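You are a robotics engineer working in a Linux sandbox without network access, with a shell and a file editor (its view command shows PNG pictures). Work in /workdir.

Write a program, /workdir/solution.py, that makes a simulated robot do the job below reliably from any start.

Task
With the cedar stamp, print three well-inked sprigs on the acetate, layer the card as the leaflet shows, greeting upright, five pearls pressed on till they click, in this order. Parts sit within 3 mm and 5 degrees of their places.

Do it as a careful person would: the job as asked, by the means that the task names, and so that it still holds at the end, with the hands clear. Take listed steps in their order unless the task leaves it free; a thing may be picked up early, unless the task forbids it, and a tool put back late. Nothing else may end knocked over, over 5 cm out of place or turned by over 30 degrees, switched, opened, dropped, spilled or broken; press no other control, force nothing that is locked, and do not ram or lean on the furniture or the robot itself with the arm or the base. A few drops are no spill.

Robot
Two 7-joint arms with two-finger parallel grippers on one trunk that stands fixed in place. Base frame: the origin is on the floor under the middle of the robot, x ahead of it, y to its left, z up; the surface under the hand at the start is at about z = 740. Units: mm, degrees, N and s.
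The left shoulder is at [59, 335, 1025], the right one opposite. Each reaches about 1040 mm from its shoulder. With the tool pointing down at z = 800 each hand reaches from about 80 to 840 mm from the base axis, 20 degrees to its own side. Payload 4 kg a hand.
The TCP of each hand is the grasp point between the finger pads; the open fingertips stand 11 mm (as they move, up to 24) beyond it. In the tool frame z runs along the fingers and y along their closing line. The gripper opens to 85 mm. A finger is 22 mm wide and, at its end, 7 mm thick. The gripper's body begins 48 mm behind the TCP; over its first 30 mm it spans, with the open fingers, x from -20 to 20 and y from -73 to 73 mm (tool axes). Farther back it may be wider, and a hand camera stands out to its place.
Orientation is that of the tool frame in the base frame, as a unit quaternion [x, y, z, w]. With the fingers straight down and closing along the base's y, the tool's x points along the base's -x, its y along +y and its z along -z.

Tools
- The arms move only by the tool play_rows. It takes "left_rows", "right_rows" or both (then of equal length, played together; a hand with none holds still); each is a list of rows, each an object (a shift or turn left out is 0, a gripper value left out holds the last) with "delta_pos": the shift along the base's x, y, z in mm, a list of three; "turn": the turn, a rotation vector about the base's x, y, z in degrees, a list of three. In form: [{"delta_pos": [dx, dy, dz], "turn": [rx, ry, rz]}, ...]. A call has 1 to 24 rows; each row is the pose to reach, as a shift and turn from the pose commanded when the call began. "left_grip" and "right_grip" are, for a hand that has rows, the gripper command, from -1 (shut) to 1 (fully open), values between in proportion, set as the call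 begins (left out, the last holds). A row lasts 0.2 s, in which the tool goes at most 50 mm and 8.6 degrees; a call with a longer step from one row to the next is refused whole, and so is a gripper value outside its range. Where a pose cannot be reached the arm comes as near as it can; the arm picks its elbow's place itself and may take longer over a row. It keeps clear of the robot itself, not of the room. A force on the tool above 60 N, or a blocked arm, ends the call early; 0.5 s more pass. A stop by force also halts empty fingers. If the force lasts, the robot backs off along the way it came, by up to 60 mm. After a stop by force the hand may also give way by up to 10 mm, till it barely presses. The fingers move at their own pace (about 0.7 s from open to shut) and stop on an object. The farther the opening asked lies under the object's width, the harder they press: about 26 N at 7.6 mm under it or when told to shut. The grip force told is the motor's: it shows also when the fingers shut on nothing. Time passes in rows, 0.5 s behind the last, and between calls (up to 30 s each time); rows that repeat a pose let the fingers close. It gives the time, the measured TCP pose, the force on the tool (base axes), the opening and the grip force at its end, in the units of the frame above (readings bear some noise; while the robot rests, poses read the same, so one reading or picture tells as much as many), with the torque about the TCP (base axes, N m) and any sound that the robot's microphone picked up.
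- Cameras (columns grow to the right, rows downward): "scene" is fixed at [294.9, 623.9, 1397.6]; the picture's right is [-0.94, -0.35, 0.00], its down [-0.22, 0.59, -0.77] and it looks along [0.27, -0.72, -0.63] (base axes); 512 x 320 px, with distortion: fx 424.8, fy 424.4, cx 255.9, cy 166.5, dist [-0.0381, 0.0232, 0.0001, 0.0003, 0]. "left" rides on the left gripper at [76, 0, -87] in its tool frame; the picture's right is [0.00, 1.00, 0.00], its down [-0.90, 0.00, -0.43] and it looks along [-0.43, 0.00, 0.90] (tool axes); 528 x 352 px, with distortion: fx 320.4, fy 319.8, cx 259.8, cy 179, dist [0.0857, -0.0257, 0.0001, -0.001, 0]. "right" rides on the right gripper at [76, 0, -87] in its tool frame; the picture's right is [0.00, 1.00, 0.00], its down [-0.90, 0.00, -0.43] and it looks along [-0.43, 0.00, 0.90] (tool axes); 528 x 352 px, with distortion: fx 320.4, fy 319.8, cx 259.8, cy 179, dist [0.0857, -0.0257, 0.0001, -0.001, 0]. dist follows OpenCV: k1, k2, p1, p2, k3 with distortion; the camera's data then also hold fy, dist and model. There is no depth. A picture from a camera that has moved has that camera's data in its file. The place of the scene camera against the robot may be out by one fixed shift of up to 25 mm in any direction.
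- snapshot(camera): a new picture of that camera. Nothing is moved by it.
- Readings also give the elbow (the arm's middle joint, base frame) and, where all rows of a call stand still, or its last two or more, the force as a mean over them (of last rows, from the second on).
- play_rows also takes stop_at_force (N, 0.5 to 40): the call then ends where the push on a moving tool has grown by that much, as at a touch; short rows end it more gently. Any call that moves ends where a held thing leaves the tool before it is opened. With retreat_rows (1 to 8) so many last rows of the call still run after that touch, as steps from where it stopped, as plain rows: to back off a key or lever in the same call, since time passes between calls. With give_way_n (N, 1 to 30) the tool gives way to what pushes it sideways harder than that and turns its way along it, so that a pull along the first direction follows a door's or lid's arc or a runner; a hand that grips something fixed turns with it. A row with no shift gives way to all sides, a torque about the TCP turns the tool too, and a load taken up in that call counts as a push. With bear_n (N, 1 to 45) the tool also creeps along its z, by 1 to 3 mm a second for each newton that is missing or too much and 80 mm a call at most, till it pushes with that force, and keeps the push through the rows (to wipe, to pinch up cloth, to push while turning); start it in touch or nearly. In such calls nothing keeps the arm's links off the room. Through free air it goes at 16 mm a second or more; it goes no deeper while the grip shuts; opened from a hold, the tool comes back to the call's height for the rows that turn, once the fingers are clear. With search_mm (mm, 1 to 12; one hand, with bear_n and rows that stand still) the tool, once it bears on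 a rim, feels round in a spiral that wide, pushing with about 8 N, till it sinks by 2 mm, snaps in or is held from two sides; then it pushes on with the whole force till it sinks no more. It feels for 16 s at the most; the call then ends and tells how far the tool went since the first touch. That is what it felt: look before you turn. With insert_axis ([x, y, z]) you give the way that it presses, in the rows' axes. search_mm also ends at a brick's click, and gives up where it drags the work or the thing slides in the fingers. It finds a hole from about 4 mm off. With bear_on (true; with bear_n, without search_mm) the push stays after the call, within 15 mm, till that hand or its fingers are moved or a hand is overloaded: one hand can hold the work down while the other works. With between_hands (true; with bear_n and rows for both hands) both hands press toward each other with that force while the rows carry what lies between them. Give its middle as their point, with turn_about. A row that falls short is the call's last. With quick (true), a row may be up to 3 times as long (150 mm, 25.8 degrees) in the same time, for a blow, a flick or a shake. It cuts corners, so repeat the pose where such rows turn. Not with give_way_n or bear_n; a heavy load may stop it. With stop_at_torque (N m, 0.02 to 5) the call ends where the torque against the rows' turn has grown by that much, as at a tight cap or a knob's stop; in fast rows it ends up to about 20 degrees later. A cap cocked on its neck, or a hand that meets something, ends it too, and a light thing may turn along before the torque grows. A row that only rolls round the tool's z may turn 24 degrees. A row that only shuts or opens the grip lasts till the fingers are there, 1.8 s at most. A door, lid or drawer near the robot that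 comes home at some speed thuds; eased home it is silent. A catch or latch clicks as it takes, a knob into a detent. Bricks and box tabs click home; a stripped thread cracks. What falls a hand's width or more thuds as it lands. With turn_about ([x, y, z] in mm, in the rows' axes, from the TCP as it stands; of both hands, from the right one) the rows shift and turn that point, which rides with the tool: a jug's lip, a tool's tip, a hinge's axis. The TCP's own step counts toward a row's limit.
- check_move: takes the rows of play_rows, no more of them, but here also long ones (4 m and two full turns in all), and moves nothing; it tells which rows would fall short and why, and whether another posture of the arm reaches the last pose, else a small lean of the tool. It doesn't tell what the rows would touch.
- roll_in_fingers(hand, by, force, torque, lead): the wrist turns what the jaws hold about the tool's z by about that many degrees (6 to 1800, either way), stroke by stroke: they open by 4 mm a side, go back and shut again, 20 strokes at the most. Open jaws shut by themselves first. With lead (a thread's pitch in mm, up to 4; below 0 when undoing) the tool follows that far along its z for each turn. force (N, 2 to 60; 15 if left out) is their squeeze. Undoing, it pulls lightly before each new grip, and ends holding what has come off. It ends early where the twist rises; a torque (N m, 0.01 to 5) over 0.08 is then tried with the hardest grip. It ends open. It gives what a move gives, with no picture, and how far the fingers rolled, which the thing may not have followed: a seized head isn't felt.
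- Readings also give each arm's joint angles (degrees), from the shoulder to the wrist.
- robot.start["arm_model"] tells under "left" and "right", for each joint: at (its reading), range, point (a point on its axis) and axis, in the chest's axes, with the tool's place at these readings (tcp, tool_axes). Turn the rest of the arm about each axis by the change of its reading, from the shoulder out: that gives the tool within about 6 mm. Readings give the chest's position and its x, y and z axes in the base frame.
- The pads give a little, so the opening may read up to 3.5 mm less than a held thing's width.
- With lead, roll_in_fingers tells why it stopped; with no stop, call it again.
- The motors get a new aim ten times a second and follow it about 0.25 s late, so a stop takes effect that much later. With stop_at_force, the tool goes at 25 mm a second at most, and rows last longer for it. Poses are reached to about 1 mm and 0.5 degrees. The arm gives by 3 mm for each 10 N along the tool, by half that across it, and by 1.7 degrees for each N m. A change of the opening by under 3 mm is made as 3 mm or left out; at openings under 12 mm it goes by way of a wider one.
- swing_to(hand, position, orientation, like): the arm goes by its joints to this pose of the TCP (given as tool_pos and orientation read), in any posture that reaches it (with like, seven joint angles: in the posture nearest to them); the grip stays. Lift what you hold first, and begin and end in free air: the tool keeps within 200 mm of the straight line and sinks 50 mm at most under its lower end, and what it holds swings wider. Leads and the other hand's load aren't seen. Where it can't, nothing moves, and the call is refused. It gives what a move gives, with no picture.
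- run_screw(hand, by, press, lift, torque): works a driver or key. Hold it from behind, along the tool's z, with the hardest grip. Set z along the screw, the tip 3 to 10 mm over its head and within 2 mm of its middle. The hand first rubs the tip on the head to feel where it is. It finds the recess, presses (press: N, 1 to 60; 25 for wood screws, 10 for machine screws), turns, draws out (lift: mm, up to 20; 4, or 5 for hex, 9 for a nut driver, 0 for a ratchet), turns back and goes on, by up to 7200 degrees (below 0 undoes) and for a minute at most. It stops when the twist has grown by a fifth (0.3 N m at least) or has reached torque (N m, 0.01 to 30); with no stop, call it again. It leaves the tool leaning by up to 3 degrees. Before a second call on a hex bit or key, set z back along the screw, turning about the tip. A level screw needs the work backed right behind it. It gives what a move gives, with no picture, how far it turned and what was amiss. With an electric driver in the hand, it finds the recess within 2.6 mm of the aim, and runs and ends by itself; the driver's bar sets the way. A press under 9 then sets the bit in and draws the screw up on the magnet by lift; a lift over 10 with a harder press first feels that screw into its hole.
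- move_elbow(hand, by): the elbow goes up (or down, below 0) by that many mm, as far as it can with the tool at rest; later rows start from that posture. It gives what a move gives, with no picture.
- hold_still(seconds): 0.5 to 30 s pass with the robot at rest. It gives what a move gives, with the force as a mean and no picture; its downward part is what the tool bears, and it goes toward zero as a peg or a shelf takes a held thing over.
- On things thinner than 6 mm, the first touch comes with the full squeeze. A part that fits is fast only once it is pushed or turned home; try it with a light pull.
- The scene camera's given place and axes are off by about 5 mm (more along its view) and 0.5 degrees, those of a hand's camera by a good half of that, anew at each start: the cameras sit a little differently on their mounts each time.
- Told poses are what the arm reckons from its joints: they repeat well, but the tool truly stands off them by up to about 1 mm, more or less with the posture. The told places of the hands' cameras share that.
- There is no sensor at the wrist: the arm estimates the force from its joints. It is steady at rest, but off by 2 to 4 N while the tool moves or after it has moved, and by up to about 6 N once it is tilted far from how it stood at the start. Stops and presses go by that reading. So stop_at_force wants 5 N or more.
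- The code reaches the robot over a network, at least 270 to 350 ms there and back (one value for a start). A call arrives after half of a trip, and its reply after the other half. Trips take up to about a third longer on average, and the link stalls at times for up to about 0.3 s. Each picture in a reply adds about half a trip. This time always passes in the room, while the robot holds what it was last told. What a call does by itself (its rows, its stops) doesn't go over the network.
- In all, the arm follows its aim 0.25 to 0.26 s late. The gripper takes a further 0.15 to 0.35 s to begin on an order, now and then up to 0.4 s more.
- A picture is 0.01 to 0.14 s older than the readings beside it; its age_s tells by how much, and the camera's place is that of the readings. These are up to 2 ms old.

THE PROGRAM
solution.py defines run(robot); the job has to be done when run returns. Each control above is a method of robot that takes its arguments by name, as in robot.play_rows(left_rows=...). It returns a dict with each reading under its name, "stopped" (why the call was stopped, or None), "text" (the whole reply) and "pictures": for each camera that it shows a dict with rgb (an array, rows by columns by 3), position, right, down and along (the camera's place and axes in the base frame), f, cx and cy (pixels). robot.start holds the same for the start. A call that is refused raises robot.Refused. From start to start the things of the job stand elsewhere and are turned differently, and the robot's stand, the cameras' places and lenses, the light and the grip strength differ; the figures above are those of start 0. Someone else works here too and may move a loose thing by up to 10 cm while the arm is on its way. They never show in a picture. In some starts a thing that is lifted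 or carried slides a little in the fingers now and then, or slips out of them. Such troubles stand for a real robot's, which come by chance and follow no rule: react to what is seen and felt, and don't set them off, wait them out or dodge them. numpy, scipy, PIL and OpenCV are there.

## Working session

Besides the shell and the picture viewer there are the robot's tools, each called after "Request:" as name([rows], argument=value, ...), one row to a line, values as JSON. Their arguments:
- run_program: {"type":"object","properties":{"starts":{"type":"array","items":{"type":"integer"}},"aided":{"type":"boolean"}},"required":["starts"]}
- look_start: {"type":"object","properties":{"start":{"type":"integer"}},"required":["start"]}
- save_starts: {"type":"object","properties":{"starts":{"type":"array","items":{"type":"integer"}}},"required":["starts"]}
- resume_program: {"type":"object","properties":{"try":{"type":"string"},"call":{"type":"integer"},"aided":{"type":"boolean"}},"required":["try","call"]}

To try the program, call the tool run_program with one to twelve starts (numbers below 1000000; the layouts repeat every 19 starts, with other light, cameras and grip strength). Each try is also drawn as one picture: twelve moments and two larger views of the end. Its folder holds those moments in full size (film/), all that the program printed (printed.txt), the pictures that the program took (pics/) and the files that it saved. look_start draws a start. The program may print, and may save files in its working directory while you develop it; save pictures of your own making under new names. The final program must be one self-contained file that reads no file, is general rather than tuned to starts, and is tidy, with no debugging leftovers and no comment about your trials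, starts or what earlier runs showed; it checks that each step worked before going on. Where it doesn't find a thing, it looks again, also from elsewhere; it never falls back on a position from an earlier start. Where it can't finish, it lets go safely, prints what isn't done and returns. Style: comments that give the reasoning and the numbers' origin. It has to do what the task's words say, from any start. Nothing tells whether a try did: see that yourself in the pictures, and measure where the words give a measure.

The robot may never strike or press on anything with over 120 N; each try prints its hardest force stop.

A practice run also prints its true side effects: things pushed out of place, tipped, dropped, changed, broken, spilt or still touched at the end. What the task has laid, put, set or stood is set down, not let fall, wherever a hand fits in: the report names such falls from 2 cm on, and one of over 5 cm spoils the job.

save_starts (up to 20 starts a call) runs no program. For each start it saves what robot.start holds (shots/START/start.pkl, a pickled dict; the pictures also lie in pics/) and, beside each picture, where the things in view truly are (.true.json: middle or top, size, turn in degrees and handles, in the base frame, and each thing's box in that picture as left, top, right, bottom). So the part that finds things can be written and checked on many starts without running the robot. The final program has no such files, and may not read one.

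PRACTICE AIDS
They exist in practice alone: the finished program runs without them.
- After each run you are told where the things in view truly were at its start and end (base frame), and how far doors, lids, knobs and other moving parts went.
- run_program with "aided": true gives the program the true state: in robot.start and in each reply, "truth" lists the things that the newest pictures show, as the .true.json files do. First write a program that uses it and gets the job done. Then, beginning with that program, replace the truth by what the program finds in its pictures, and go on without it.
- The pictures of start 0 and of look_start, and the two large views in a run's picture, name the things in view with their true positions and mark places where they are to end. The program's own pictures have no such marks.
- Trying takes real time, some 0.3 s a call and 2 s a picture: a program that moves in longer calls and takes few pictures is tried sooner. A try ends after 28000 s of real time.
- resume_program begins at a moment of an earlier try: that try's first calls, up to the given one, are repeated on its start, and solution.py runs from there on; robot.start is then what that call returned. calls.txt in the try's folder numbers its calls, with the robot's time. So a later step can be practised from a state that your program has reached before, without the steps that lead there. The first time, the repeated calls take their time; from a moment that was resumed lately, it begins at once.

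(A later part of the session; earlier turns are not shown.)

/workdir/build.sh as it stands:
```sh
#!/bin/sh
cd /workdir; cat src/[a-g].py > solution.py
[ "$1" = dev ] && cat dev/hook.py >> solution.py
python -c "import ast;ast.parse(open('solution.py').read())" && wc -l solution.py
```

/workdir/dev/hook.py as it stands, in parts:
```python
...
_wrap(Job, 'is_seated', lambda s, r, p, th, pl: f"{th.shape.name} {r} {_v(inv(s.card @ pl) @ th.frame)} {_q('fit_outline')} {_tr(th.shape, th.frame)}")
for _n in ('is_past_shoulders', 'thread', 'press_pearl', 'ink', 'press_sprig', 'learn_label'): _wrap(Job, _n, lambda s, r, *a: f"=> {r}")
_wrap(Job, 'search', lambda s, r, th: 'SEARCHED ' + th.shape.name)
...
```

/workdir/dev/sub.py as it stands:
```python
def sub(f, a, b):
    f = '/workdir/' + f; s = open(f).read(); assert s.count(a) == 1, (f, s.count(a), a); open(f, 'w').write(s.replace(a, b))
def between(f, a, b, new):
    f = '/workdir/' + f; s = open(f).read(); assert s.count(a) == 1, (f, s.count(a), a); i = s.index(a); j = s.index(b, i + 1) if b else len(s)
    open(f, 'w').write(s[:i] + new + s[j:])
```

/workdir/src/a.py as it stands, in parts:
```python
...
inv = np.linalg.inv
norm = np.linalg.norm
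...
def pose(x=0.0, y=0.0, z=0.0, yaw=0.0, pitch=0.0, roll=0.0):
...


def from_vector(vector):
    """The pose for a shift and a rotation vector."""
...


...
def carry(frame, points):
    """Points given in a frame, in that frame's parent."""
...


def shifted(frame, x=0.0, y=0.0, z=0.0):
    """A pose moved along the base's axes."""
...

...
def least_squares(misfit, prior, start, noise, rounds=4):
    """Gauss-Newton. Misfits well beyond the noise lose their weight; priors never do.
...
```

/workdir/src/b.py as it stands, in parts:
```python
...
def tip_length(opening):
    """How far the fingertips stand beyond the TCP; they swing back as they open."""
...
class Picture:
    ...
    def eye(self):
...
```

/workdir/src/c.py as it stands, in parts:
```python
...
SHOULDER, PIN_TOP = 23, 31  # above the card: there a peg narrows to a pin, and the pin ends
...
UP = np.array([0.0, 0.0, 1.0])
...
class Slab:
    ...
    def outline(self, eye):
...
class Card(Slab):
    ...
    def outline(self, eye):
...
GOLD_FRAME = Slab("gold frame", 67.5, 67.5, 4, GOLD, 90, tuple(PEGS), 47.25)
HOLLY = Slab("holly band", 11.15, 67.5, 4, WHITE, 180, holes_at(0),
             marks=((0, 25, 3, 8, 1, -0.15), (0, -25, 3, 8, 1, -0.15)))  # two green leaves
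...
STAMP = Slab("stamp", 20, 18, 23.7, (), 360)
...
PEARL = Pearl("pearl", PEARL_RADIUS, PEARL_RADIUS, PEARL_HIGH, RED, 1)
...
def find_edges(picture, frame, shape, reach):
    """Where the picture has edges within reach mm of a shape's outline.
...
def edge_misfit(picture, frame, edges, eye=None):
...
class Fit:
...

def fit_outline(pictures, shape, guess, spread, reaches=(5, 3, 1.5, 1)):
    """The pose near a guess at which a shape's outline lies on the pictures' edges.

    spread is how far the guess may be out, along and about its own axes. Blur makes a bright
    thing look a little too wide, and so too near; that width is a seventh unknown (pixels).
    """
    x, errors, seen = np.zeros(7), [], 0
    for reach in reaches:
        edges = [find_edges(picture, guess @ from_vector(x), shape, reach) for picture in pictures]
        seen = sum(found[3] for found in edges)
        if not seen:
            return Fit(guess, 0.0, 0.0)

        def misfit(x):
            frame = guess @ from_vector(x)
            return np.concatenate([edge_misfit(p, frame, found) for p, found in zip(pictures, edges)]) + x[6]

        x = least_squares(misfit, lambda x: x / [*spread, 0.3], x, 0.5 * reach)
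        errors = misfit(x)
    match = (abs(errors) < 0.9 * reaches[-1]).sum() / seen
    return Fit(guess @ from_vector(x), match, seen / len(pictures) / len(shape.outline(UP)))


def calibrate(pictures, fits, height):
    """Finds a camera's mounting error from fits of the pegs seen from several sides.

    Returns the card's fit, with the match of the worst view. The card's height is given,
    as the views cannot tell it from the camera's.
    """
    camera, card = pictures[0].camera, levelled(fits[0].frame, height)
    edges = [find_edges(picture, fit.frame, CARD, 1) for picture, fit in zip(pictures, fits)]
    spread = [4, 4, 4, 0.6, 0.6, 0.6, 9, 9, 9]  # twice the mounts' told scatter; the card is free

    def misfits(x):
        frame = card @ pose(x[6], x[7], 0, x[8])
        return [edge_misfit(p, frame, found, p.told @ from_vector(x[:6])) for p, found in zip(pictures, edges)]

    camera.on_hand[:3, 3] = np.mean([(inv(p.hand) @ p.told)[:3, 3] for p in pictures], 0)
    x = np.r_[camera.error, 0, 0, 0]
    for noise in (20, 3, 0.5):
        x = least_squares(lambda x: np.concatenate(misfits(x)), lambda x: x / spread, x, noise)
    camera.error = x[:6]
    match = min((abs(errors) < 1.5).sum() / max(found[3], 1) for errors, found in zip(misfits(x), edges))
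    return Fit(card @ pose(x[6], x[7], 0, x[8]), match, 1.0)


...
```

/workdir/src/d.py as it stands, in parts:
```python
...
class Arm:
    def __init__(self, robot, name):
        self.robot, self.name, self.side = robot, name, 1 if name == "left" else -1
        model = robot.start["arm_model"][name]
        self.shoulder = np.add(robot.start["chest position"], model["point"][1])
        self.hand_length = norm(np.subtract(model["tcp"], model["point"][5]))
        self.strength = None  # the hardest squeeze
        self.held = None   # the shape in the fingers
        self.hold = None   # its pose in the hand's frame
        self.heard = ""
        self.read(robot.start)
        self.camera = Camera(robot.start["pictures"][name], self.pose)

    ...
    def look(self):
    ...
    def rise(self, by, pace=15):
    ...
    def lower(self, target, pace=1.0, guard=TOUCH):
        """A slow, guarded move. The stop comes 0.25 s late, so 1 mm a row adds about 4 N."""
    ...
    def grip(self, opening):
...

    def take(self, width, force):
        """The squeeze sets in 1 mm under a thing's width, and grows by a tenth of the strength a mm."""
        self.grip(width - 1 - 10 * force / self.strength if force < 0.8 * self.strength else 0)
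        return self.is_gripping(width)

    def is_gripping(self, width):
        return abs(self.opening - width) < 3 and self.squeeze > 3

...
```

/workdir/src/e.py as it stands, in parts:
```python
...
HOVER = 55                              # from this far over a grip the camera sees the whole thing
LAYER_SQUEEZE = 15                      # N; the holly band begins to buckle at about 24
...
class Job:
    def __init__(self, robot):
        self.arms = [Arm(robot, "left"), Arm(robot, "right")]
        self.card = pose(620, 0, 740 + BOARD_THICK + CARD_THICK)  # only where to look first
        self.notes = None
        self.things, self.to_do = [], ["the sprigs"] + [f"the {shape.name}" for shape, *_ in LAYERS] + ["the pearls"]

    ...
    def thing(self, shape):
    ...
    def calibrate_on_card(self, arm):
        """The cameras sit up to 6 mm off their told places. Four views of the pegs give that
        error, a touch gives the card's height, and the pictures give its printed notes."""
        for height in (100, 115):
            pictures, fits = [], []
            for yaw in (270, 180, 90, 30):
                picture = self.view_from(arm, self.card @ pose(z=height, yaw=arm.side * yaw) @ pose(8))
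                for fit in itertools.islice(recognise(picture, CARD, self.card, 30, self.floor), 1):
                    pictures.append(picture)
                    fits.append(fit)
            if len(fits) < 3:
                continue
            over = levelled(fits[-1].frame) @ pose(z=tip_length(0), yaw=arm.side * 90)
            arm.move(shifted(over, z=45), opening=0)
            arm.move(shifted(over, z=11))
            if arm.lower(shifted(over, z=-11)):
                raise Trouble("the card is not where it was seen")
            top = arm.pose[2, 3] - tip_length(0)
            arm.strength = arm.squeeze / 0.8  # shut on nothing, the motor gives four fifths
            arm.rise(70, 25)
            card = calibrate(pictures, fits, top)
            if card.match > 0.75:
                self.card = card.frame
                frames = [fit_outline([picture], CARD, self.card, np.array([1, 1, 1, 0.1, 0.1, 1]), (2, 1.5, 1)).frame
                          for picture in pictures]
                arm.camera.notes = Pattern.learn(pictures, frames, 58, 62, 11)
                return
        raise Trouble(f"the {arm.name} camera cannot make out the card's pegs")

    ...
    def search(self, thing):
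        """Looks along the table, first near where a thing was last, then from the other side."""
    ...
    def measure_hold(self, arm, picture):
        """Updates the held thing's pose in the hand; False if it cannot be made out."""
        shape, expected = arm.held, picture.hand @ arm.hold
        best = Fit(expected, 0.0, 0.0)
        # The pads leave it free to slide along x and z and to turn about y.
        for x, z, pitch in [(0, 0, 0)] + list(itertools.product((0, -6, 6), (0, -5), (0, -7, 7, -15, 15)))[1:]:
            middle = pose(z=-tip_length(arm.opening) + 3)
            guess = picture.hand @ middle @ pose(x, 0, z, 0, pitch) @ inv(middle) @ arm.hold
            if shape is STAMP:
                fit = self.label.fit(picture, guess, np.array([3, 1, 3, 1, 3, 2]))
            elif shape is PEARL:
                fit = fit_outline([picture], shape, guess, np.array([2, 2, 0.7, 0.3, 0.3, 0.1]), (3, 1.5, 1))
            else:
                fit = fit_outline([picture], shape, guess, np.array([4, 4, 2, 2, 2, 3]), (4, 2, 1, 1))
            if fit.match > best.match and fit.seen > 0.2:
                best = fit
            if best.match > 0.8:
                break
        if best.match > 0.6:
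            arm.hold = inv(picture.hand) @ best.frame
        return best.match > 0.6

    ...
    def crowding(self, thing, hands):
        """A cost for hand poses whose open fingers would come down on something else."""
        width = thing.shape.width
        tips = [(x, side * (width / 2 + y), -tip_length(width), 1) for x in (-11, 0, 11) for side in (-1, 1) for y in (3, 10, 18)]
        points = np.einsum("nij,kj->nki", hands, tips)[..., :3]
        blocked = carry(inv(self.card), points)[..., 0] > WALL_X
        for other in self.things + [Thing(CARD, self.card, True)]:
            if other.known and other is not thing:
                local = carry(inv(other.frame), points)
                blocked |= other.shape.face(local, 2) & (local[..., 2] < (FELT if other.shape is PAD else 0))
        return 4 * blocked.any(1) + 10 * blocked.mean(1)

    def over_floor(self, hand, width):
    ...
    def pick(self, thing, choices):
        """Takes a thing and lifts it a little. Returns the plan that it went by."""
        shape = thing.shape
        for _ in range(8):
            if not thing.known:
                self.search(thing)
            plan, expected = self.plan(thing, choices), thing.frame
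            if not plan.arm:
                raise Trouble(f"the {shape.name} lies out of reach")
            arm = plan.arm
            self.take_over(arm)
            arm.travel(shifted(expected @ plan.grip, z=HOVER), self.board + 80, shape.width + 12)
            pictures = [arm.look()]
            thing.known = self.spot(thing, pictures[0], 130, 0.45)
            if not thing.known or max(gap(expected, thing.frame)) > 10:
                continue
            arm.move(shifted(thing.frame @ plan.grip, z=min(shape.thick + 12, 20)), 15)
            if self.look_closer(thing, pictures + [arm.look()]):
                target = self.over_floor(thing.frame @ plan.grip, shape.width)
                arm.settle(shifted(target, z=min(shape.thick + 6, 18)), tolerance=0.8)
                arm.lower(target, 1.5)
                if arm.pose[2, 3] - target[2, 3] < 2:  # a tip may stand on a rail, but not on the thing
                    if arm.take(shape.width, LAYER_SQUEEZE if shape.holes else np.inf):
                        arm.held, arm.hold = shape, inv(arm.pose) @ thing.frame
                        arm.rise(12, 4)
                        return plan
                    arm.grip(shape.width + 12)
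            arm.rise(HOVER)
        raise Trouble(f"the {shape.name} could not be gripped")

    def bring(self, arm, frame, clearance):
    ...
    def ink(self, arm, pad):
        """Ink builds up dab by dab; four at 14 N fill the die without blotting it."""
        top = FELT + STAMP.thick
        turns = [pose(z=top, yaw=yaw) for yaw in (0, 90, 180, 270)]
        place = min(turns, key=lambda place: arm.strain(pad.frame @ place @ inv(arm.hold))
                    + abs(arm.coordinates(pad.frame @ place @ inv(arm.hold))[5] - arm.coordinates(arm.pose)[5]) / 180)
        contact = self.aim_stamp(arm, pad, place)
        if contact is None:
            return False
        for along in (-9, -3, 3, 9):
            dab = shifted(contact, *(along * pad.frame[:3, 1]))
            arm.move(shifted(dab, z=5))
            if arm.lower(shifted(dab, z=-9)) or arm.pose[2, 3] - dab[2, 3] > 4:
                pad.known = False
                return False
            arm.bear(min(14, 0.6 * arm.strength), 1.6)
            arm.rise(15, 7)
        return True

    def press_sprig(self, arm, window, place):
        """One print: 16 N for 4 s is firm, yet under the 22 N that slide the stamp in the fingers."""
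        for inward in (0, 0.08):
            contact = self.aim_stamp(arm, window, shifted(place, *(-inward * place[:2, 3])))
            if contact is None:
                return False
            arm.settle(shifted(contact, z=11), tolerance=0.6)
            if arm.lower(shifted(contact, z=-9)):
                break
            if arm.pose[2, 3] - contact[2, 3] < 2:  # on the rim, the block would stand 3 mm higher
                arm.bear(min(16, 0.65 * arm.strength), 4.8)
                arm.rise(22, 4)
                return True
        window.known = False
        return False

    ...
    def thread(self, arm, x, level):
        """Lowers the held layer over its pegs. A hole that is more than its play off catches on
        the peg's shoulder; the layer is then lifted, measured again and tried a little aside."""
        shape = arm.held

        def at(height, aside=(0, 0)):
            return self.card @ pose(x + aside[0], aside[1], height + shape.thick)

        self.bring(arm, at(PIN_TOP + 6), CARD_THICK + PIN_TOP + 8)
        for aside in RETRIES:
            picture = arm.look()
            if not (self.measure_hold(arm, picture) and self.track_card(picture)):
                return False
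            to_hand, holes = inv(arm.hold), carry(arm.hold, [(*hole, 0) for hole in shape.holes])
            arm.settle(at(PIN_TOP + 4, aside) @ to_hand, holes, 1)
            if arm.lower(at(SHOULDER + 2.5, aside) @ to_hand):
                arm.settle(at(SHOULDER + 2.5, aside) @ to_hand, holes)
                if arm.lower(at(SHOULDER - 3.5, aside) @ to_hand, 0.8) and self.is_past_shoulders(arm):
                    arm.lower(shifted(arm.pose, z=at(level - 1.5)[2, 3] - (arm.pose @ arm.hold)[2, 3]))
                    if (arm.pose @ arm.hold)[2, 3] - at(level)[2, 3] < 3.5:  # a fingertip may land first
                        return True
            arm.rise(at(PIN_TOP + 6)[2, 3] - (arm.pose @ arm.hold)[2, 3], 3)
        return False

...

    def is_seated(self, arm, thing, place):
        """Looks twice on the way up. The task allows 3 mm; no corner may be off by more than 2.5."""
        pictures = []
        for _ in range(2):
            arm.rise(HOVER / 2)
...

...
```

```bash
cd /workdir; for s in 1 3 4; do grep -E -B2 'pick (holly|greeting|green|red|gold|acetate)' runs/019_start$s/dev.log | grep -E "grip'|pick" | cut -c1-170; done
```

```text
[163 t330]   . r 1 {'right_grip': -0.43987776928953404} [738.2, -290.9, 777.6] F [0.2, -0.3, -0.1] w 29.9 22.3 J7 83.5 
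[164 t332] pick green band right hold [  0.16   0.36 -17.24  89.84  -0.08   0.08] sq 22.2
[191 t374]   . r 1 {'right_grip': -0.15752482811306345} [659.9, -291.3, 776.3] F [0.2, 0.0, 0.5] w 42.1 24.1 J7 81.5 
[192 t376] pick red band right hold [ -0.08   0.67 -16.38  89.85   0.16  -0.  ] sq 23.6
[214 t411]   . l 1 {'left_grip': -0.6308430790713913} [484.1, 110.2, 772.1] F [0.4, 2.4, 0.5] w 20.5 16.1 J7 58.7 
[215 t413] pick acetate window left hold [ -0.36 -56.68 -17.87 -90.26   0.24  -0.08] sq 16.3
[240 t452]   . r 1 {'right_grip': -0.6692895339954164} [597.8, -291.2, 777.5] F [-0.8, -1.3, -0.2] w 20.5 23.9 J7 82.1 
[241 t454] pick gold frame right hold [  0.24 -57.03 -18.85  90.4   -0.08   0.24] sq 23.8
[263 t482]   . r 1 {'right_grip': -0.6210542398777692} [742.9, -95.6, 778.6] F [0.1, -1.3, -1.2] w 22.3 24.1 J7 73.7 
[264 t483] pick holly band right hold [ -1.33   0.06 -18.89  90.48  -0.07  -8.03] sq 24.1
[286 t511]   . r 1 {'right_grip': -0.6210542398777692} [676.3, -91.1, 793.6] F [2.1, -0.6, 0.6] w 22.3 24.0 J7 68.2 
[287 t512] pick holly band right hold [  0.3    0.37 -18.59  89.78   0.06   0.1 ] sq 23.8
[333 t568]   . r 1 {'right_grip': -0.6210542398777692} [676.1, -92.0, 794.0] F [0.0, 0.3, 1.0] w 22.3 23.5 J7 67.3 
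[334 t569] pick holly band right hold [ -0.35  -0.27 -18.81  90.17  -0.25   0.17] sq 24.1
[360 t600]   . r 1 {'right_grip': -0.6210542398777692} [676.4, -91.6, 793.4] F [-0.1, 0.4, -1.5] w 22.3 23.7 J7 67.5 
[361 t601] pick holly band right hold [ -0.37  -0.15 -18.52  89.82  -0.24  -0.08] sq 23.4
[390 t642]   . l 1 {'left_grip': -0.56613719671845} [495.9, -89.5, 777.9] F [1.8, 2.9, 1.1] w 22.8 15.6 J7 42.6 
[391 t643] pick greeting band left hold [ -0.32  -0.04 -19.41 -89.99  -0.     0.16] sq 15.6
[146 t303]   . r 1 {'right_grip': -0.3967375185368265} [738.9, -146.0, 776.7] F [-0.7, 0.0, -0.4] w 30.1 15.7 J7 84.3 
[147 t304] pick green band right hold [ -2.04  -0.56 -18.42  89.83   0.14 -11.69] sq 15.8
[199 t385]   . r 1 {'right_grip': -0.11438457736035601} [660.9, -140.6, 775.6] F [-2.9, 0.9, 0.7] w 42.0 16.5 J7 74.7 
[200 t387] pick red band right hold [ -0.07  -0.39 -16.85  90.03   0.16  -0.32] sq 16.8
[232 t438]   . l 1 {'left_grip': -0.6591036414565827} [597.5, 259.5, 772.6] F [1.5, -2.2, -0.7] w 20.3 22.0 J7 -80.1 
[233 t440] pick acetate window left hold [ -0.09 -57.33 -17.86  90.01   0.     0.  ] sq 22.2
[257 t477]   . l 1 {'left_grip': -0.6591036414565827} [483.0, -141.4, 778.0] F [-0.3, -1.1, -1.8] w 20.3 22.0 J7 34.1 
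[258 t479] pick gold frame left hold [  0.84 -57.33 -19.36 -90.14  -0.16  -0.16] sq 21.8
[281 t512]   . l 1 {'left_grip': -0.6108683473389356} [741.9, 65.9, 780.6] F [0.6, -0.9, -1.6] w 22.0 20.9 J7 -99.5 
[282 t513] pick holly band left hold [  1.13   0.29 -19.85  89.94  -0.25  12.1 ] sq 20.3
[311 t552]   . l 1 {'left_grip': -0.5943977591036415} [495.6, 60.0, 778.4] F [1.9, -0.2, -2.2] w 22.8 21.7 J7 42.3 
[312 t553] pick greeting band left hold [ -0.39   0.28 -20.21 -89.94  -0.     0.16] sq 21.5
[153 t320]   . r 1 {'right_grip': -1.0} [737.7, -291.4, 778.2] F [-0.7, -0.6, -0.5] w 30.0 23.1 J7 84.3 
[154 t321] pick green band right hold [ -0.15   0.29 -17.86  89.75  -0.24   0.08] sq 22.6
[174 t354]   . r 1 {'right_grip': -1.0} [659.6, -291.5, 775.6] F [-1.0, 0.4, -1.2] w 42.0 22.2 J7 82.8 
[175 t355] pick red band right hold [  0.21  -0.26 -16.41  89.93  -0.    -0.32] sq 22.8
[197 t395]   . l 1 {'left_grip': -0.6988614800759013} [482.7, 110.0, 772.8] F [-0.6, -2.1, -0.9] w 20.4 18.0 J7 63.0 
[198 t397] pick acetate window left hold [ -0.39 -57.32 -18.66 -90.29   0.32  -0.  ] sq 18.1
[222 t438]   . r 1 {'right_grip': -1.0} [596.4, -292.1, 777.5] F [0.0, 0.5, -1.0] w 20.4 22.0 J7 81.4 
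[223 t440] pick gold frame right hold [ -0.4  -56.9  -18.95  89.7    0.08  -0.08] sq 22.4
[268 t502]   . r 1 {'right_grip': -1.0} [752.8, -63.6, 779.2] F [-0.1, 1.0, 0.9] w 22.0 22.4 J7 72.1 
[269 t504] pick holly band right hold [ -1.06  -0.18 -20.67  90.06  -0.1  -16.02] sq 23.1
[298 t546]   . l 1 {'left_grip': -0.6341555977229602} [495.1, -90.2, 776.7] F [-2.4, -2.1, -0.8] w 23.2 17.8 J7 46.5 
[299 t548] pick greeting band left hold [ -0.01   0.16 -18.89 -89.81   0.     0.  ] sq 18.1
```

```bash
cd /workdir; grep -n -A60 'pick green' runs/019_start2/dev.log | head -64 | cut -c1-210
```

```text
189:[146 t321] pick green band right hold [ -1.19   0.15 -18.16  90.05   0.   -12.17] sq 16.5
190-[147 t323]   . r 1  [737.3, -144.7, 813.0] F [-0.3, 0.9, 0.8] w 29.9 17.4 J7 81.6 
191-[148 t325]   . r 6  [673.0, 54.1, 811.6] F [-0.1, -0.8, 1.5] w 29.9 16.9 J7 65.1 
192-[149 t325] look 24 right
193-[149 t325] measure_hold green band True [ -0.9   -0.26 -19.32  89.9    0.16 -12.02] m0.97 s0.56 n99 at [672.74  59.02 792.9   -0.14] TRUE [673.0, 58.0, 793.0] y0.0 t0 z[790.0, 795.0]
194-[149 t325] track_card True [619.5   59.99 750.49   0.    -0.    -0.01] m0.85 s0.64 TRUE [620.0, 60.0, 764.0] y0.0 t0 z[746.0, 782.0]
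195-[150 t327]   . r 1  [672.2, 55.4, 809.8] F [-1.5, 0.1, 2.6] w 29.9 16.5 J7 65.1 
196-[151 t330]   . r 11 {'stop_at_force': 6} [671.9, 54.9, 799.6] F [-0.1, -0.1, 1.3] w 29.9 17.1 J7 65.1 
197-[152 t331]   . r 1  [671.9, 55.0, 799.7] F [-1.1, -0.8, 1.5] w 29.9 16.9 J7 65.6 
198-[153 t333]   . r 8 {'stop_at_force': 6} [672.5, 54.6, 794.4] F [0.0, 0.3, 0.7] w 29.9 16.5 J7 65.8 
199-[154 t333] look 25 right
200-[154 t333] measure_hold green band True [ -1.4   -0.19 -17.04  89.81   0.31 -12.16] m0.96 s0.54 n100 at [672.24  59.52 778.03   0.15] TRUE [673.0, 59.0, 775.0] y0.0 t0 z[772.0, 777.0]
201-[154 t333] is_past_shoulders => False
202-[155 t336]   . r 5  [672.8, 54.7, 808.5] F [-1.6, -0.4, 0.5] w 29.9 16.8 J7 65.4 
203-[156 t336] look 26 right
204-[156 t336] measure_hold green band True [ -0.99  -0.29 -18.84  89.96  -0.09 -12.13] m0.95 s0.55 n101 at [672.45  59.59 790.28   0.22] TRUE [673.0, 59.0, 789.0] y0.0 t0 z[786.0, 791.0]
205-[156 t336] track_card True [619.35  60.06 751.42  -0.07  -0.    -0.01] m0.87 s0.63 TRUE [620.0, 60.0, 764.0] y0.0 t0 z[746.0, 782.0]
206-[157 t338]   . r 1  [672.4, 55.4, 809.0] F [-0.9, -0.3, 2.7] w 29.9 16.2 J7 64.9 
207-[158 t340]   . r 9 {'stop_at_force': 6} [672.0, 55.2, 799.7] F [-0.2, 0.0, 1.4] w 29.9 16.2 J7 65.3 
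208-[159 t343]   . r 7 {'stop_at_force': 6} [672.6, 54.5, 794.8] F [-0.3, 0.2, 1.0] w 29.9 16.3 J7 65.3 
209-[160 t343] look 27 right
210-[160 t343] measure_hold green band True [ -1.4   -0.19 -16.87  89.81   0.48 -12.01] m0.99 s0.54 n102 at [672.41  59.41 778.6   -0.34] TRUE [673.0, 59.0, 775.0] y0.0 t0 z[773.0, 778.0]
211-[160 t343] is_past_shoulders => False
212-[161 t345]   . r 5  [672.5, 54.4, 809.4] F [-0.8, 0.0, 0.1] w 29.9 16.5 J7 64.9 
213-[162 t345] look 28 right
214-[162 t345] measure_hold green band True [ -1.02  -0.27 -18.89  89.97  -0.03 -12.19] m1.00 s0.55 n103 at [672.22  59.35 791.14  -0.28] TRUE [673.0, 59.0, 790.0] y0.0 t0 z[787.0, 792.0]
215-[162 t345] track_card True [619.51  59.92 751.38  -0.12   0.    -0.01] m0.83 s0.63 TRUE [620.0, 59.0, 764.0] y0.0 t0 z[746.0, 782.0]
216-[163 t349]   . r 10 {'stop_at_force': 6} [672.7, 55.7, 799.8] F [-0.3, -1.0, 2.4] w 29.9 16.9 J7 65.6 
217-[164 t350]   . r 1  [673.3, 54.8, 799.9] F [-1.0, 0.1, 1.8] w 29.9 16.6 J7 65.1 
218-[165 t351]   . r 1  [673.1, 55.0, 799.9] F [-0.9, 0.1, 1.8] w 29.9 16.8 J7 65.1 
219-[166 t354]   . r 8 {'stop_at_force': 6} [673.2, 55.0, 795.9] F [-1.2, 0.8, 2.9] w 29.9 16.4 J7 65.5 
220-[167 t354] look 29 right
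221-[167 t354] measure_hold green band True [ -1.39  -0.2  -16.73  89.75   0.7  -11.93] m0.97 s0.54 n104 at [673.04  59.84 779.82   0.03] TRUE [674.0, 59.0, 776.0] y0.0 t0 z[773.0, 779.0]
222-[167 t354] is_past_shoulders => False
223-[168 t356]   . r 5  [673.3, 54.4, 808.3] F [0.3, 0.4, -1.3] w 29.9 16.9 J7 65.3 
224-[169 t356] look 30 right
225-[169 t356] measure_hold green band True [ -0.93  -0.27 -19.06  89.83   0.56 -12.09] m0.94 s0.56 n105 at [673.07  59.31 789.86   0.07] TRUE [674.0, 59.0, 789.0] y0.0 t0 z[786.0, 791.0]
226-[169 t356] track_card True [619.56  60.02 751.1   -0.13  -0.    -0.01] m0.88 s0.64 TRUE [620.0, 59.0, 764.0] y0.0 t0 z[746.0, 782.0]
227-[170 t358]   . r 1  [671.8, 55.4, 809.3] F [0.2, -0.9, 0.2] w 29.9 16.7 J7 65.4 
228-[171 t361]   . r 10 {'stop_at_force': 6} [672.2, 55.8, 799.7] F [0.7, -0.2, 2.8] w 29.9 16.3 J7 65.2 
229-[172 t363]   . r 8 {'stop_at_force': 6} [672.2, 55.9, 793.4] F [-1.0, -0.6, 1.9] w 29.9 17.2 J7 65.3 
230-[173 t363] look 31 right
231-[173 t363] measure_hold green band True [ -1.42  -0.19 -16.74  89.71   0.95 -12.13] m0.95 s0.54 n106 at [672.19  60.7  777.29   0.03] TRUE [673.0, 60.0, 774.0] y0.0 t1 z[771.0, 777.0]
232-[173 t363] is_past_shoulders => True
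233-[174 t370]   . r 22 {'stop_at_force': 6} [672.0, 55.7, 776.3] F [-1.0, 0.8, 3.4] w 29.9 16.4 J7 65.5 ["stopped in row 22 (right hand): the force on the tool changed by as much as was asked; the commanded po
234-[175 t373]   . r 11  [672.1, 55.8, 808.8] F [-0.3, 0.8, 0.1] w 29.9 16.5 J7 64.3 
235-[176 t373] look 32 right
236-[176 t373] measure_hold green band True [ -0.92  -0.25 -19.07  89.79   0.79 -12.06] m0.96 s0.56 n107 at [671.98  60.55 790.31  -0.44] TRUE [673.0, 60.0, 790.0] y0.0 t1 z[787.0, 793.0]
237-[176 t373] track_card True [619.2   60.04 750.29  -0.08  -0.01  -0.01] m0.84 s0.64 TRUE [620.0, 60.0, 764.0] y0.0 t0 z[746.0, 782.0]
238-[177 t374]   . r 1  [671.5, 55.3, 809.5] F [-1.5, 0.7, 1.7] w 29.9 16.7 J7 64.9 
239-[178 t378]   . r 11 {'stop_at_force': 6} [670.9, 54.8, 798.6] F [-1.0, -1.7, -0.5] w 29.9 16.9 J7 65.0 
240-[179 t379]   . r 1  [671.2, 55.3, 799.3] F [-0.5, -0.5, 1.0] w 29.9 16.8 J7 65.1 
241-[180 t381]   . r 8 {'stop_at_force': 6} [670.8, 54.9, 793.6] F [0.4, -0.4, 1.7] w 29.9 16.4 J7 65.4 
242-[181 t381] look 33 right
243-[181 t381] measure_hold green band True [ -1.3   -0.19 -17.3   89.73   0.88 -12.02] m0.96 s0.54 n108 at [670.96  59.76 776.95   0.03] TRUE [672.0, 59.0, 774.0] y0.0 t1 z[771.0, 777.0]
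244-[181 t381] is_past_shoulders => True
245-[182 t387]   . r 22 {'stop_at_force': 6} [670.3, 54.6, 776.6] F [0.1, 0.0, 3.6] w 29.9 17.0 J7 65.6 ["stopped in row 22 (right hand): the force on the tool changed by as much as was asked; the commanded pos
246-[183 t390]   . r 11  [670.9, 54.5, 808.8] F [-0.9, 0.8, 0.1] w 29.9 16.6 J7 65.0 
247-[184 t390] look 34 right
248-[184 t390] measure_hold green band True [ -0.96  -0.28 -18.87  89.92   0.25 -12.11] m0.94 s0.55 n109 at [671.02  59.35 790.54   0.07] TRUE [672.0, 59.0, 789.0] y0.0 t1 z[786.0, 792.0]
249-[184 t390] track_card True [618.24  59.54 751.01  -0.01   0.01  -0.01] m0.88 s0.64 TRUE [619.0, 59.0, 764.0] y0.0 t0 z[746.0, 782.0]
--
373:[275 t536] pick green band right hold [ -1.28  -0.02 -17.78  90.36  -0.06 -11.78] sq 15.7
374-[276 t537]   . r 1  [737.2, -144.7, 812.0] F [-0.8, -1.1, 1.4] w 29.9 14.2 J7 80.0 
```

```bash
cd /workdir; for s in runs/019_start? runs/018_start1 runs/016_start?; do echo == $s; grep -E "grip': -1.0" $s/dev.log | cut -c1-150 | awk '{print $4, $(NF-4), $(NF-3), $(NF-2)}' | tr '\n' ';'; echo; done
```

```text
== runs/019_start1
r w 0.0 23.8;l w 0.0 33.2;l w 36.3 41.0;l w 36.1 40.6;r w 16.1 41.0;r w 16.1 40.8;l w 15.6 41.0;l w 15.6 40.9;l w 15.6 40.3;
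== runs/019_start2
r w 0.0 20.4;l w 0.0 18.2;l w 36.0 24.6;
== runs/019_start3
r w 0.0 35.9;l w 0.0 26.2;l w 36.0 43.6;l w 16.1 43.8;l w 15.7 43.7;l w 15.7 43.6;l w 15.7 44.3;l w 16.1 43.9;
== runs/019_start4
r w 0.0 18.5;l w 0.0 18.7;l w 36.0 22.2;r w 30.0 23.1;r w 42.0 22.2;r w 20.4 22.0;r w 22.0 22.4;r w 16.0 23.2;r w 16.0 23.1;l w 15.6 22.7;l w 16.0 22.4;l w 16.0 22.8;
== runs/018_start1
r w 0.0 23.2;l w 0.0 33.2;
== runs/016_start0
r w 0.0 20.9;l w 0.0 21.4;l w 0.0 19.3;l w 36.0 25.8;r w 29.9 26.1;r w 42.2 26.2;l w 20.4 25.4;r w 20.4 26.5;r w 22.4 25.4;l w 23.1 25.5;l w 15.6 26.1;l w 15.6 25.4;l w 15.3 26.0;l w 15.6 25.8;l w 15.3 25.7;l w 15.6 26.0;l w 15.6 25.4;l w 16.0 25.7;l w 15.6 25.8;
== runs/016_start1
r w 0.0 32.8;l w 0.0 33.2;l w 36.1 40.9;r w 29.9 40.5;r w 42.1 40.4;l w 20.5 40.7;r w 20.5 40.6;r w 19.6 40.8;
== runs/016_start2
r w 0.0 20.4;l w 0.0 18.4;l w 36.0 24.9;l w 36.0 25.2;l w 36.0 24.6;l w 36.0 25.4;l w 36.0 25.1;l w 36.0 24.5;l w 36.0 25.9;l w 36.0 24.5;
== runs/016_start3
r w 0.0 35.2;l w 0.0 26.2;l w 36.0 43.8;l w 36.4 43.9;l w 36.0 44.4;l w 36.0 44.3;l w 36.0 43.2;l w 36.0 42.9;l w 36.0 43.7;l w 36.0 43.4;
```

```bash
cd /workdir/dev; cat > t_z.py <<'E'
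import re,sys,glob,numpy as np
TH={'green':5,'red':5,'acetate':9,'gold':4,'holly':4,'greeting':4}
for d in sorted(sum((glob.glob(f'/workdir/runs/{a}*') for a in sys.argv[1:]),[])):
    out='';z0=None
    for l in open(d+'/dev.log'):
        m=re.search(r'\] pick (\w+) .* hold \[(.*?)\]',l)
        if m and m[1] in TH: z0=float(m[2].split()[2]); out+=f'\n  {m[1]}: '; k=0
        m=re.search(r'measure_hold (\w+) .*True \[(.*?)\].* at \[(.*?)\] TRUE.* t(\d+) z\[(.*?), (.*?)\]',l)
        if m and m[1] in TH:
            k+=1
            if k>6: continue
            hz=float(m[2].split()[2]); z=float(m[3].split()[2]); f,t=float(m[5]),float(m[6])
            tz=(f+t)/2+TH[m[1]]/2 if m[1]!='holly' else f+4
            out+=f'({z-tz:+.1f} vs {z-tz+z0-hz:+.1f}) '
    print(d[-10:],out)
E
python t_z.py 019
```

```text
019_start1 
  green: (+1.4 vs +1.5) (+0.3 vs +0.4) (+0.4 vs +0.7) (+0.3 vs +0.1) 
  red: (+0.0 vs +0.0) (+0.3 vs +0.4) 
  acetate: (+0.5 vs -0.4) (+0.5 vs -0.5) 
  gold: (-0.5 vs -0.2) (-0.5 vs -0.0) 
  holly: (-0.4 vs +0.6) (+0.0 vs +0.6) 
  holly: (+1.0 vs +3.0) (+0.7 vs +2.0) 
  holly: (+1.8 vs +4.2) (+0.4 vs +2.0) 
  holly: (+1.8 vs +3.9) (+0.5 vs +1.9) 
  greeting: (-0.2 vs -0.8) (+0.9 vs -0.1) 
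019_start2 
  green: (-2.1 vs -0.9) (+1.0 vs -0.1) (-0.7 vs -0.0) (+0.6 vs -0.7) (-0.9 vs -0.1) (+1.3 vs -0.1) 
  green: (-0.3 vs -0.7) (-0.1 vs -0.9) (-0.4 vs -0.1) (+0.8 vs -0.9) (-0.7 vs -0.4) (+0.8 vs -0.8) 
  green: (-0.5 vs -0.5) (-0.1 vs -0.1) 
  red: (-0.8 vs -0.7) (+0.5 vs +0.2) 
  acetate: (-0.4 vs -0.3) (-0.7 vs -1.6) (-0.5 vs -1.4) (-1.1 vs -2.0) 
  gold: (-0.8 vs -1.5) (-1.7 vs -1.7) 
019_start3 
  green: (-2.3 vs -1.3) (-0.3 vs -0.8) (-2.1 vs -0.7) (+0.0 vs -0.8) (-1.3 vs +0.0) (-1.5 vs -0.9) 
  red: (+0.8 vs +0.1) (-0.8 vs -1.1) 
  acetate: (-0.5 vs -0.8) (+0.4 vs +0.1) 
  gold: (+0.3 vs -1.0) (-1.2 vs -1.3) 
  holly: (+0.2 vs +3.3) (+0.1 vs +3.1) 
  greeting: (-0.2 vs -0.9) (-0.2 vs -1.3) 
019_start4 
  green: (-0.4 vs -0.3) (+0.4 vs -0.3) 
  red: (-0.3 vs -0.5) (-0.0 vs -0.8) 
  acetate: (-0.6 vs -0.7) (-1.2 vs -1.3) 
  gold: (-1.0 vs -0.7) (-1.1 vs -0.7) (-0.4 vs -0.1) (-0.4 vs -0.5) (-0.8 vs -1.0) (-0.7 vs -0.8) 
  holly: (-3.4 vs +0.7) (-3.0 vs +1.0) 
  greeting: (-0.6 vs -1.2) (-0.3 vs -1.2) 
```

```bash
cd /workdir/dev; cat > e1.py <<'E'
from sub import *
sub('src/c.py','"holly band", 11.15','"holly band", 11.5')
between('src/c.py','def fit_outline(','def calibrate(','''def fit_outline(pictures, shape, guess, spread, reaches=(5, 3, 1.5, 1), pivot=np.eye(4)):
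    """The pose near a guess at which a shape's outline lies on the pictures' edges.

    spread is how far the guess may be out, along and about the axes of a pivot on the thing.
    Blur makes a bright thing look a little too wide, and so too near; that width is a seventh
    unknown (pixels).
    """
    before, after = guess @ pivot, inv(pivot)

    def frame(x):
        return before @ from_vector(x) @ after

    def misfit(x):
        return np.concatenate([edge_misfit(p, frame(x), found) for p, found in zip(pictures, edges)]) + x[6]

    x = np.zeros(7)
    for reach in reaches:
        edges = [find_edges(picture, frame(x), shape, reach) for picture in pictures]
        seen = sum(found[3] for found in edges)
        if not seen:
            return Fit(guess, 0.0, 0.0)
        x = least_squares(misfit, lambda x: x / [*spread, 0.3], x, 0.5 * reach)
    match = (abs(misfit(x)) < 0.9 * reaches[-1]).sum() / seen
    return Fit(frame(x), match, seen / len(pictures) / len(shape.outline(UP)))


''')
sub('src/d.py','''        self.strength = None  # the hardest squeeze
''','')
between('src/d.py','    def take(','    def is_gripping','''    def take(self, width, share):
        """Grips with a share of the full strength. The squeeze sets in 1 mm under a thing's
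        width, and is full 9 mm further."""
        self.grip(width - 1 - 9 * share if share < 1 else 0)
        return self.is_gripping(width)

''')
sub('src/e.py','''            arm.strength = arm.squeeze / 0.8  # shut on nothing, the motor gives four fifths
''','')
sub('src/e.py','''        self.notes = None
''','''        self.strength = None  # the hardest squeeze, known from the first grip on the stamp
        self.snags = []       # where fingertips have come down on something
''')
sub('src/e.py','''                    if arm.take(shape.width, LAYER_SQUEEZE if shape.holes else np.inf):
                        arm.held, arm.hold = shape, inv(arm.pose) @ thing.frame
''','''                    if arm.take(shape.width, LAYER_SQUEEZE / self.strength if shape.holes else 1):
                        arm.held, arm.hold = shape, inv(arm.pose) @ thing.frame
                        self.strength = self.strength or arm.squeeze
''')
sub('src/e.py','''                    arm.grip(shape.width + 12)
            arm.rise(HOVER)
''','''                    arm.grip(shape.width + 12)
                self.snags += [carry(target, (0, side * (shape.width / 2 + 10), -tip_length(shape.width))) for side in (-1, 1)]
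            arm.rise(HOVER)
''')
sub('src/e.py','''        return 4 * blocked.any(1) + 10 * blocked.mean(1)
''','''        snagged = sum((norm(points - snag, axis=2) < 6).any(1) for snag in self.snags)
        return 4 * blocked.any(1) + 10 * blocked.mean(1) + 3 * snagged
''')
sub('src/e.py','0.6 * arm.strength','0.6 * self.strength')
sub('src/e.py','0.65 * arm.strength','0.65 * self.strength')
between('src/e.py','''        # The pads leave it free''','''            if fit.match > best.match and''','''        # The pads leave it free to slide along x and z and to turn about y.
        middle = pose(z=3 - tip_length(arm.opening))
        for x, z, pitch in itertools.product((0, -6, 6), (0, -5), (0, -7, 7, -15, 15)):
            guess = picture.hand @ middle @ pose(x, 0, z, 0, pitch) @ inv(middle) @ arm.hold
            if shape is STAMP:
                fit = self.label.fit(picture, guess, np.array([3, 1, 3, 1, 3, 2]))
            elif shape is PEARL:
                fit = fit_outline([picture], shape, guess, np.array([2, 2, 0.7, 0.3, 0.3, 0.1]), (3, 1.5, 1))
            else:  # one picture tells its height worse than the two before the grip did
                fit = fit_outline([picture], shape, guess, np.array([4, 3, 0.3, 2, 3, 3]), (4, 2, 1, 1), inv(arm.hold) @ middle)
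''')
between('src/e.py','''                if arm.lower(at(SHOULDER - 3.5''','''    def is_seated''','''                arm.lower(at(SHOULDER - 4, aside) @ to_hand, 0.8)
                if height() < SHOULDER - 2 and self.hangs_level(arm):
                    arm.lower(shifted(arm.pose, z=level - 2 - height()))
                    if height() < level + 3.5:  # a fingertip may land first
                        return True
            arm.rise(PIN_TOP + 6 - height(), 3)
        return False

    def hangs_level(self, arm):
        """A layer that catches at one end tips in the fingers before the arm feels it."""
        self.measure_hold(arm, arm.look())
        return np.ptp(carry(arm.pose @ arm.hold, [(*hole, 0) for hole in arm.held.holes])[:, 2]) < 2.8

''')
sub('src/e.py','''            return self.card @ pose(x + aside[0], aside[1], height + shape.thick)
''','''            return self.card @ pose(x + aside[0], aside[1], z + shape.thick)

        def height():
            return (inv(self.card) @ arm.pose @ arm.hold)[2, 3] - shape.thick
''')
sub('src/e.py','''        def at(height, aside=(0, 0)):''','''        def at(z, aside=(0, 0)):''')
sub('dev/hook.py',"'is_past_shoulders'","'hangs_level'")
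E
python e1.py; cd ..; ./build.sh dev
```

```text
1412 solution.py
```

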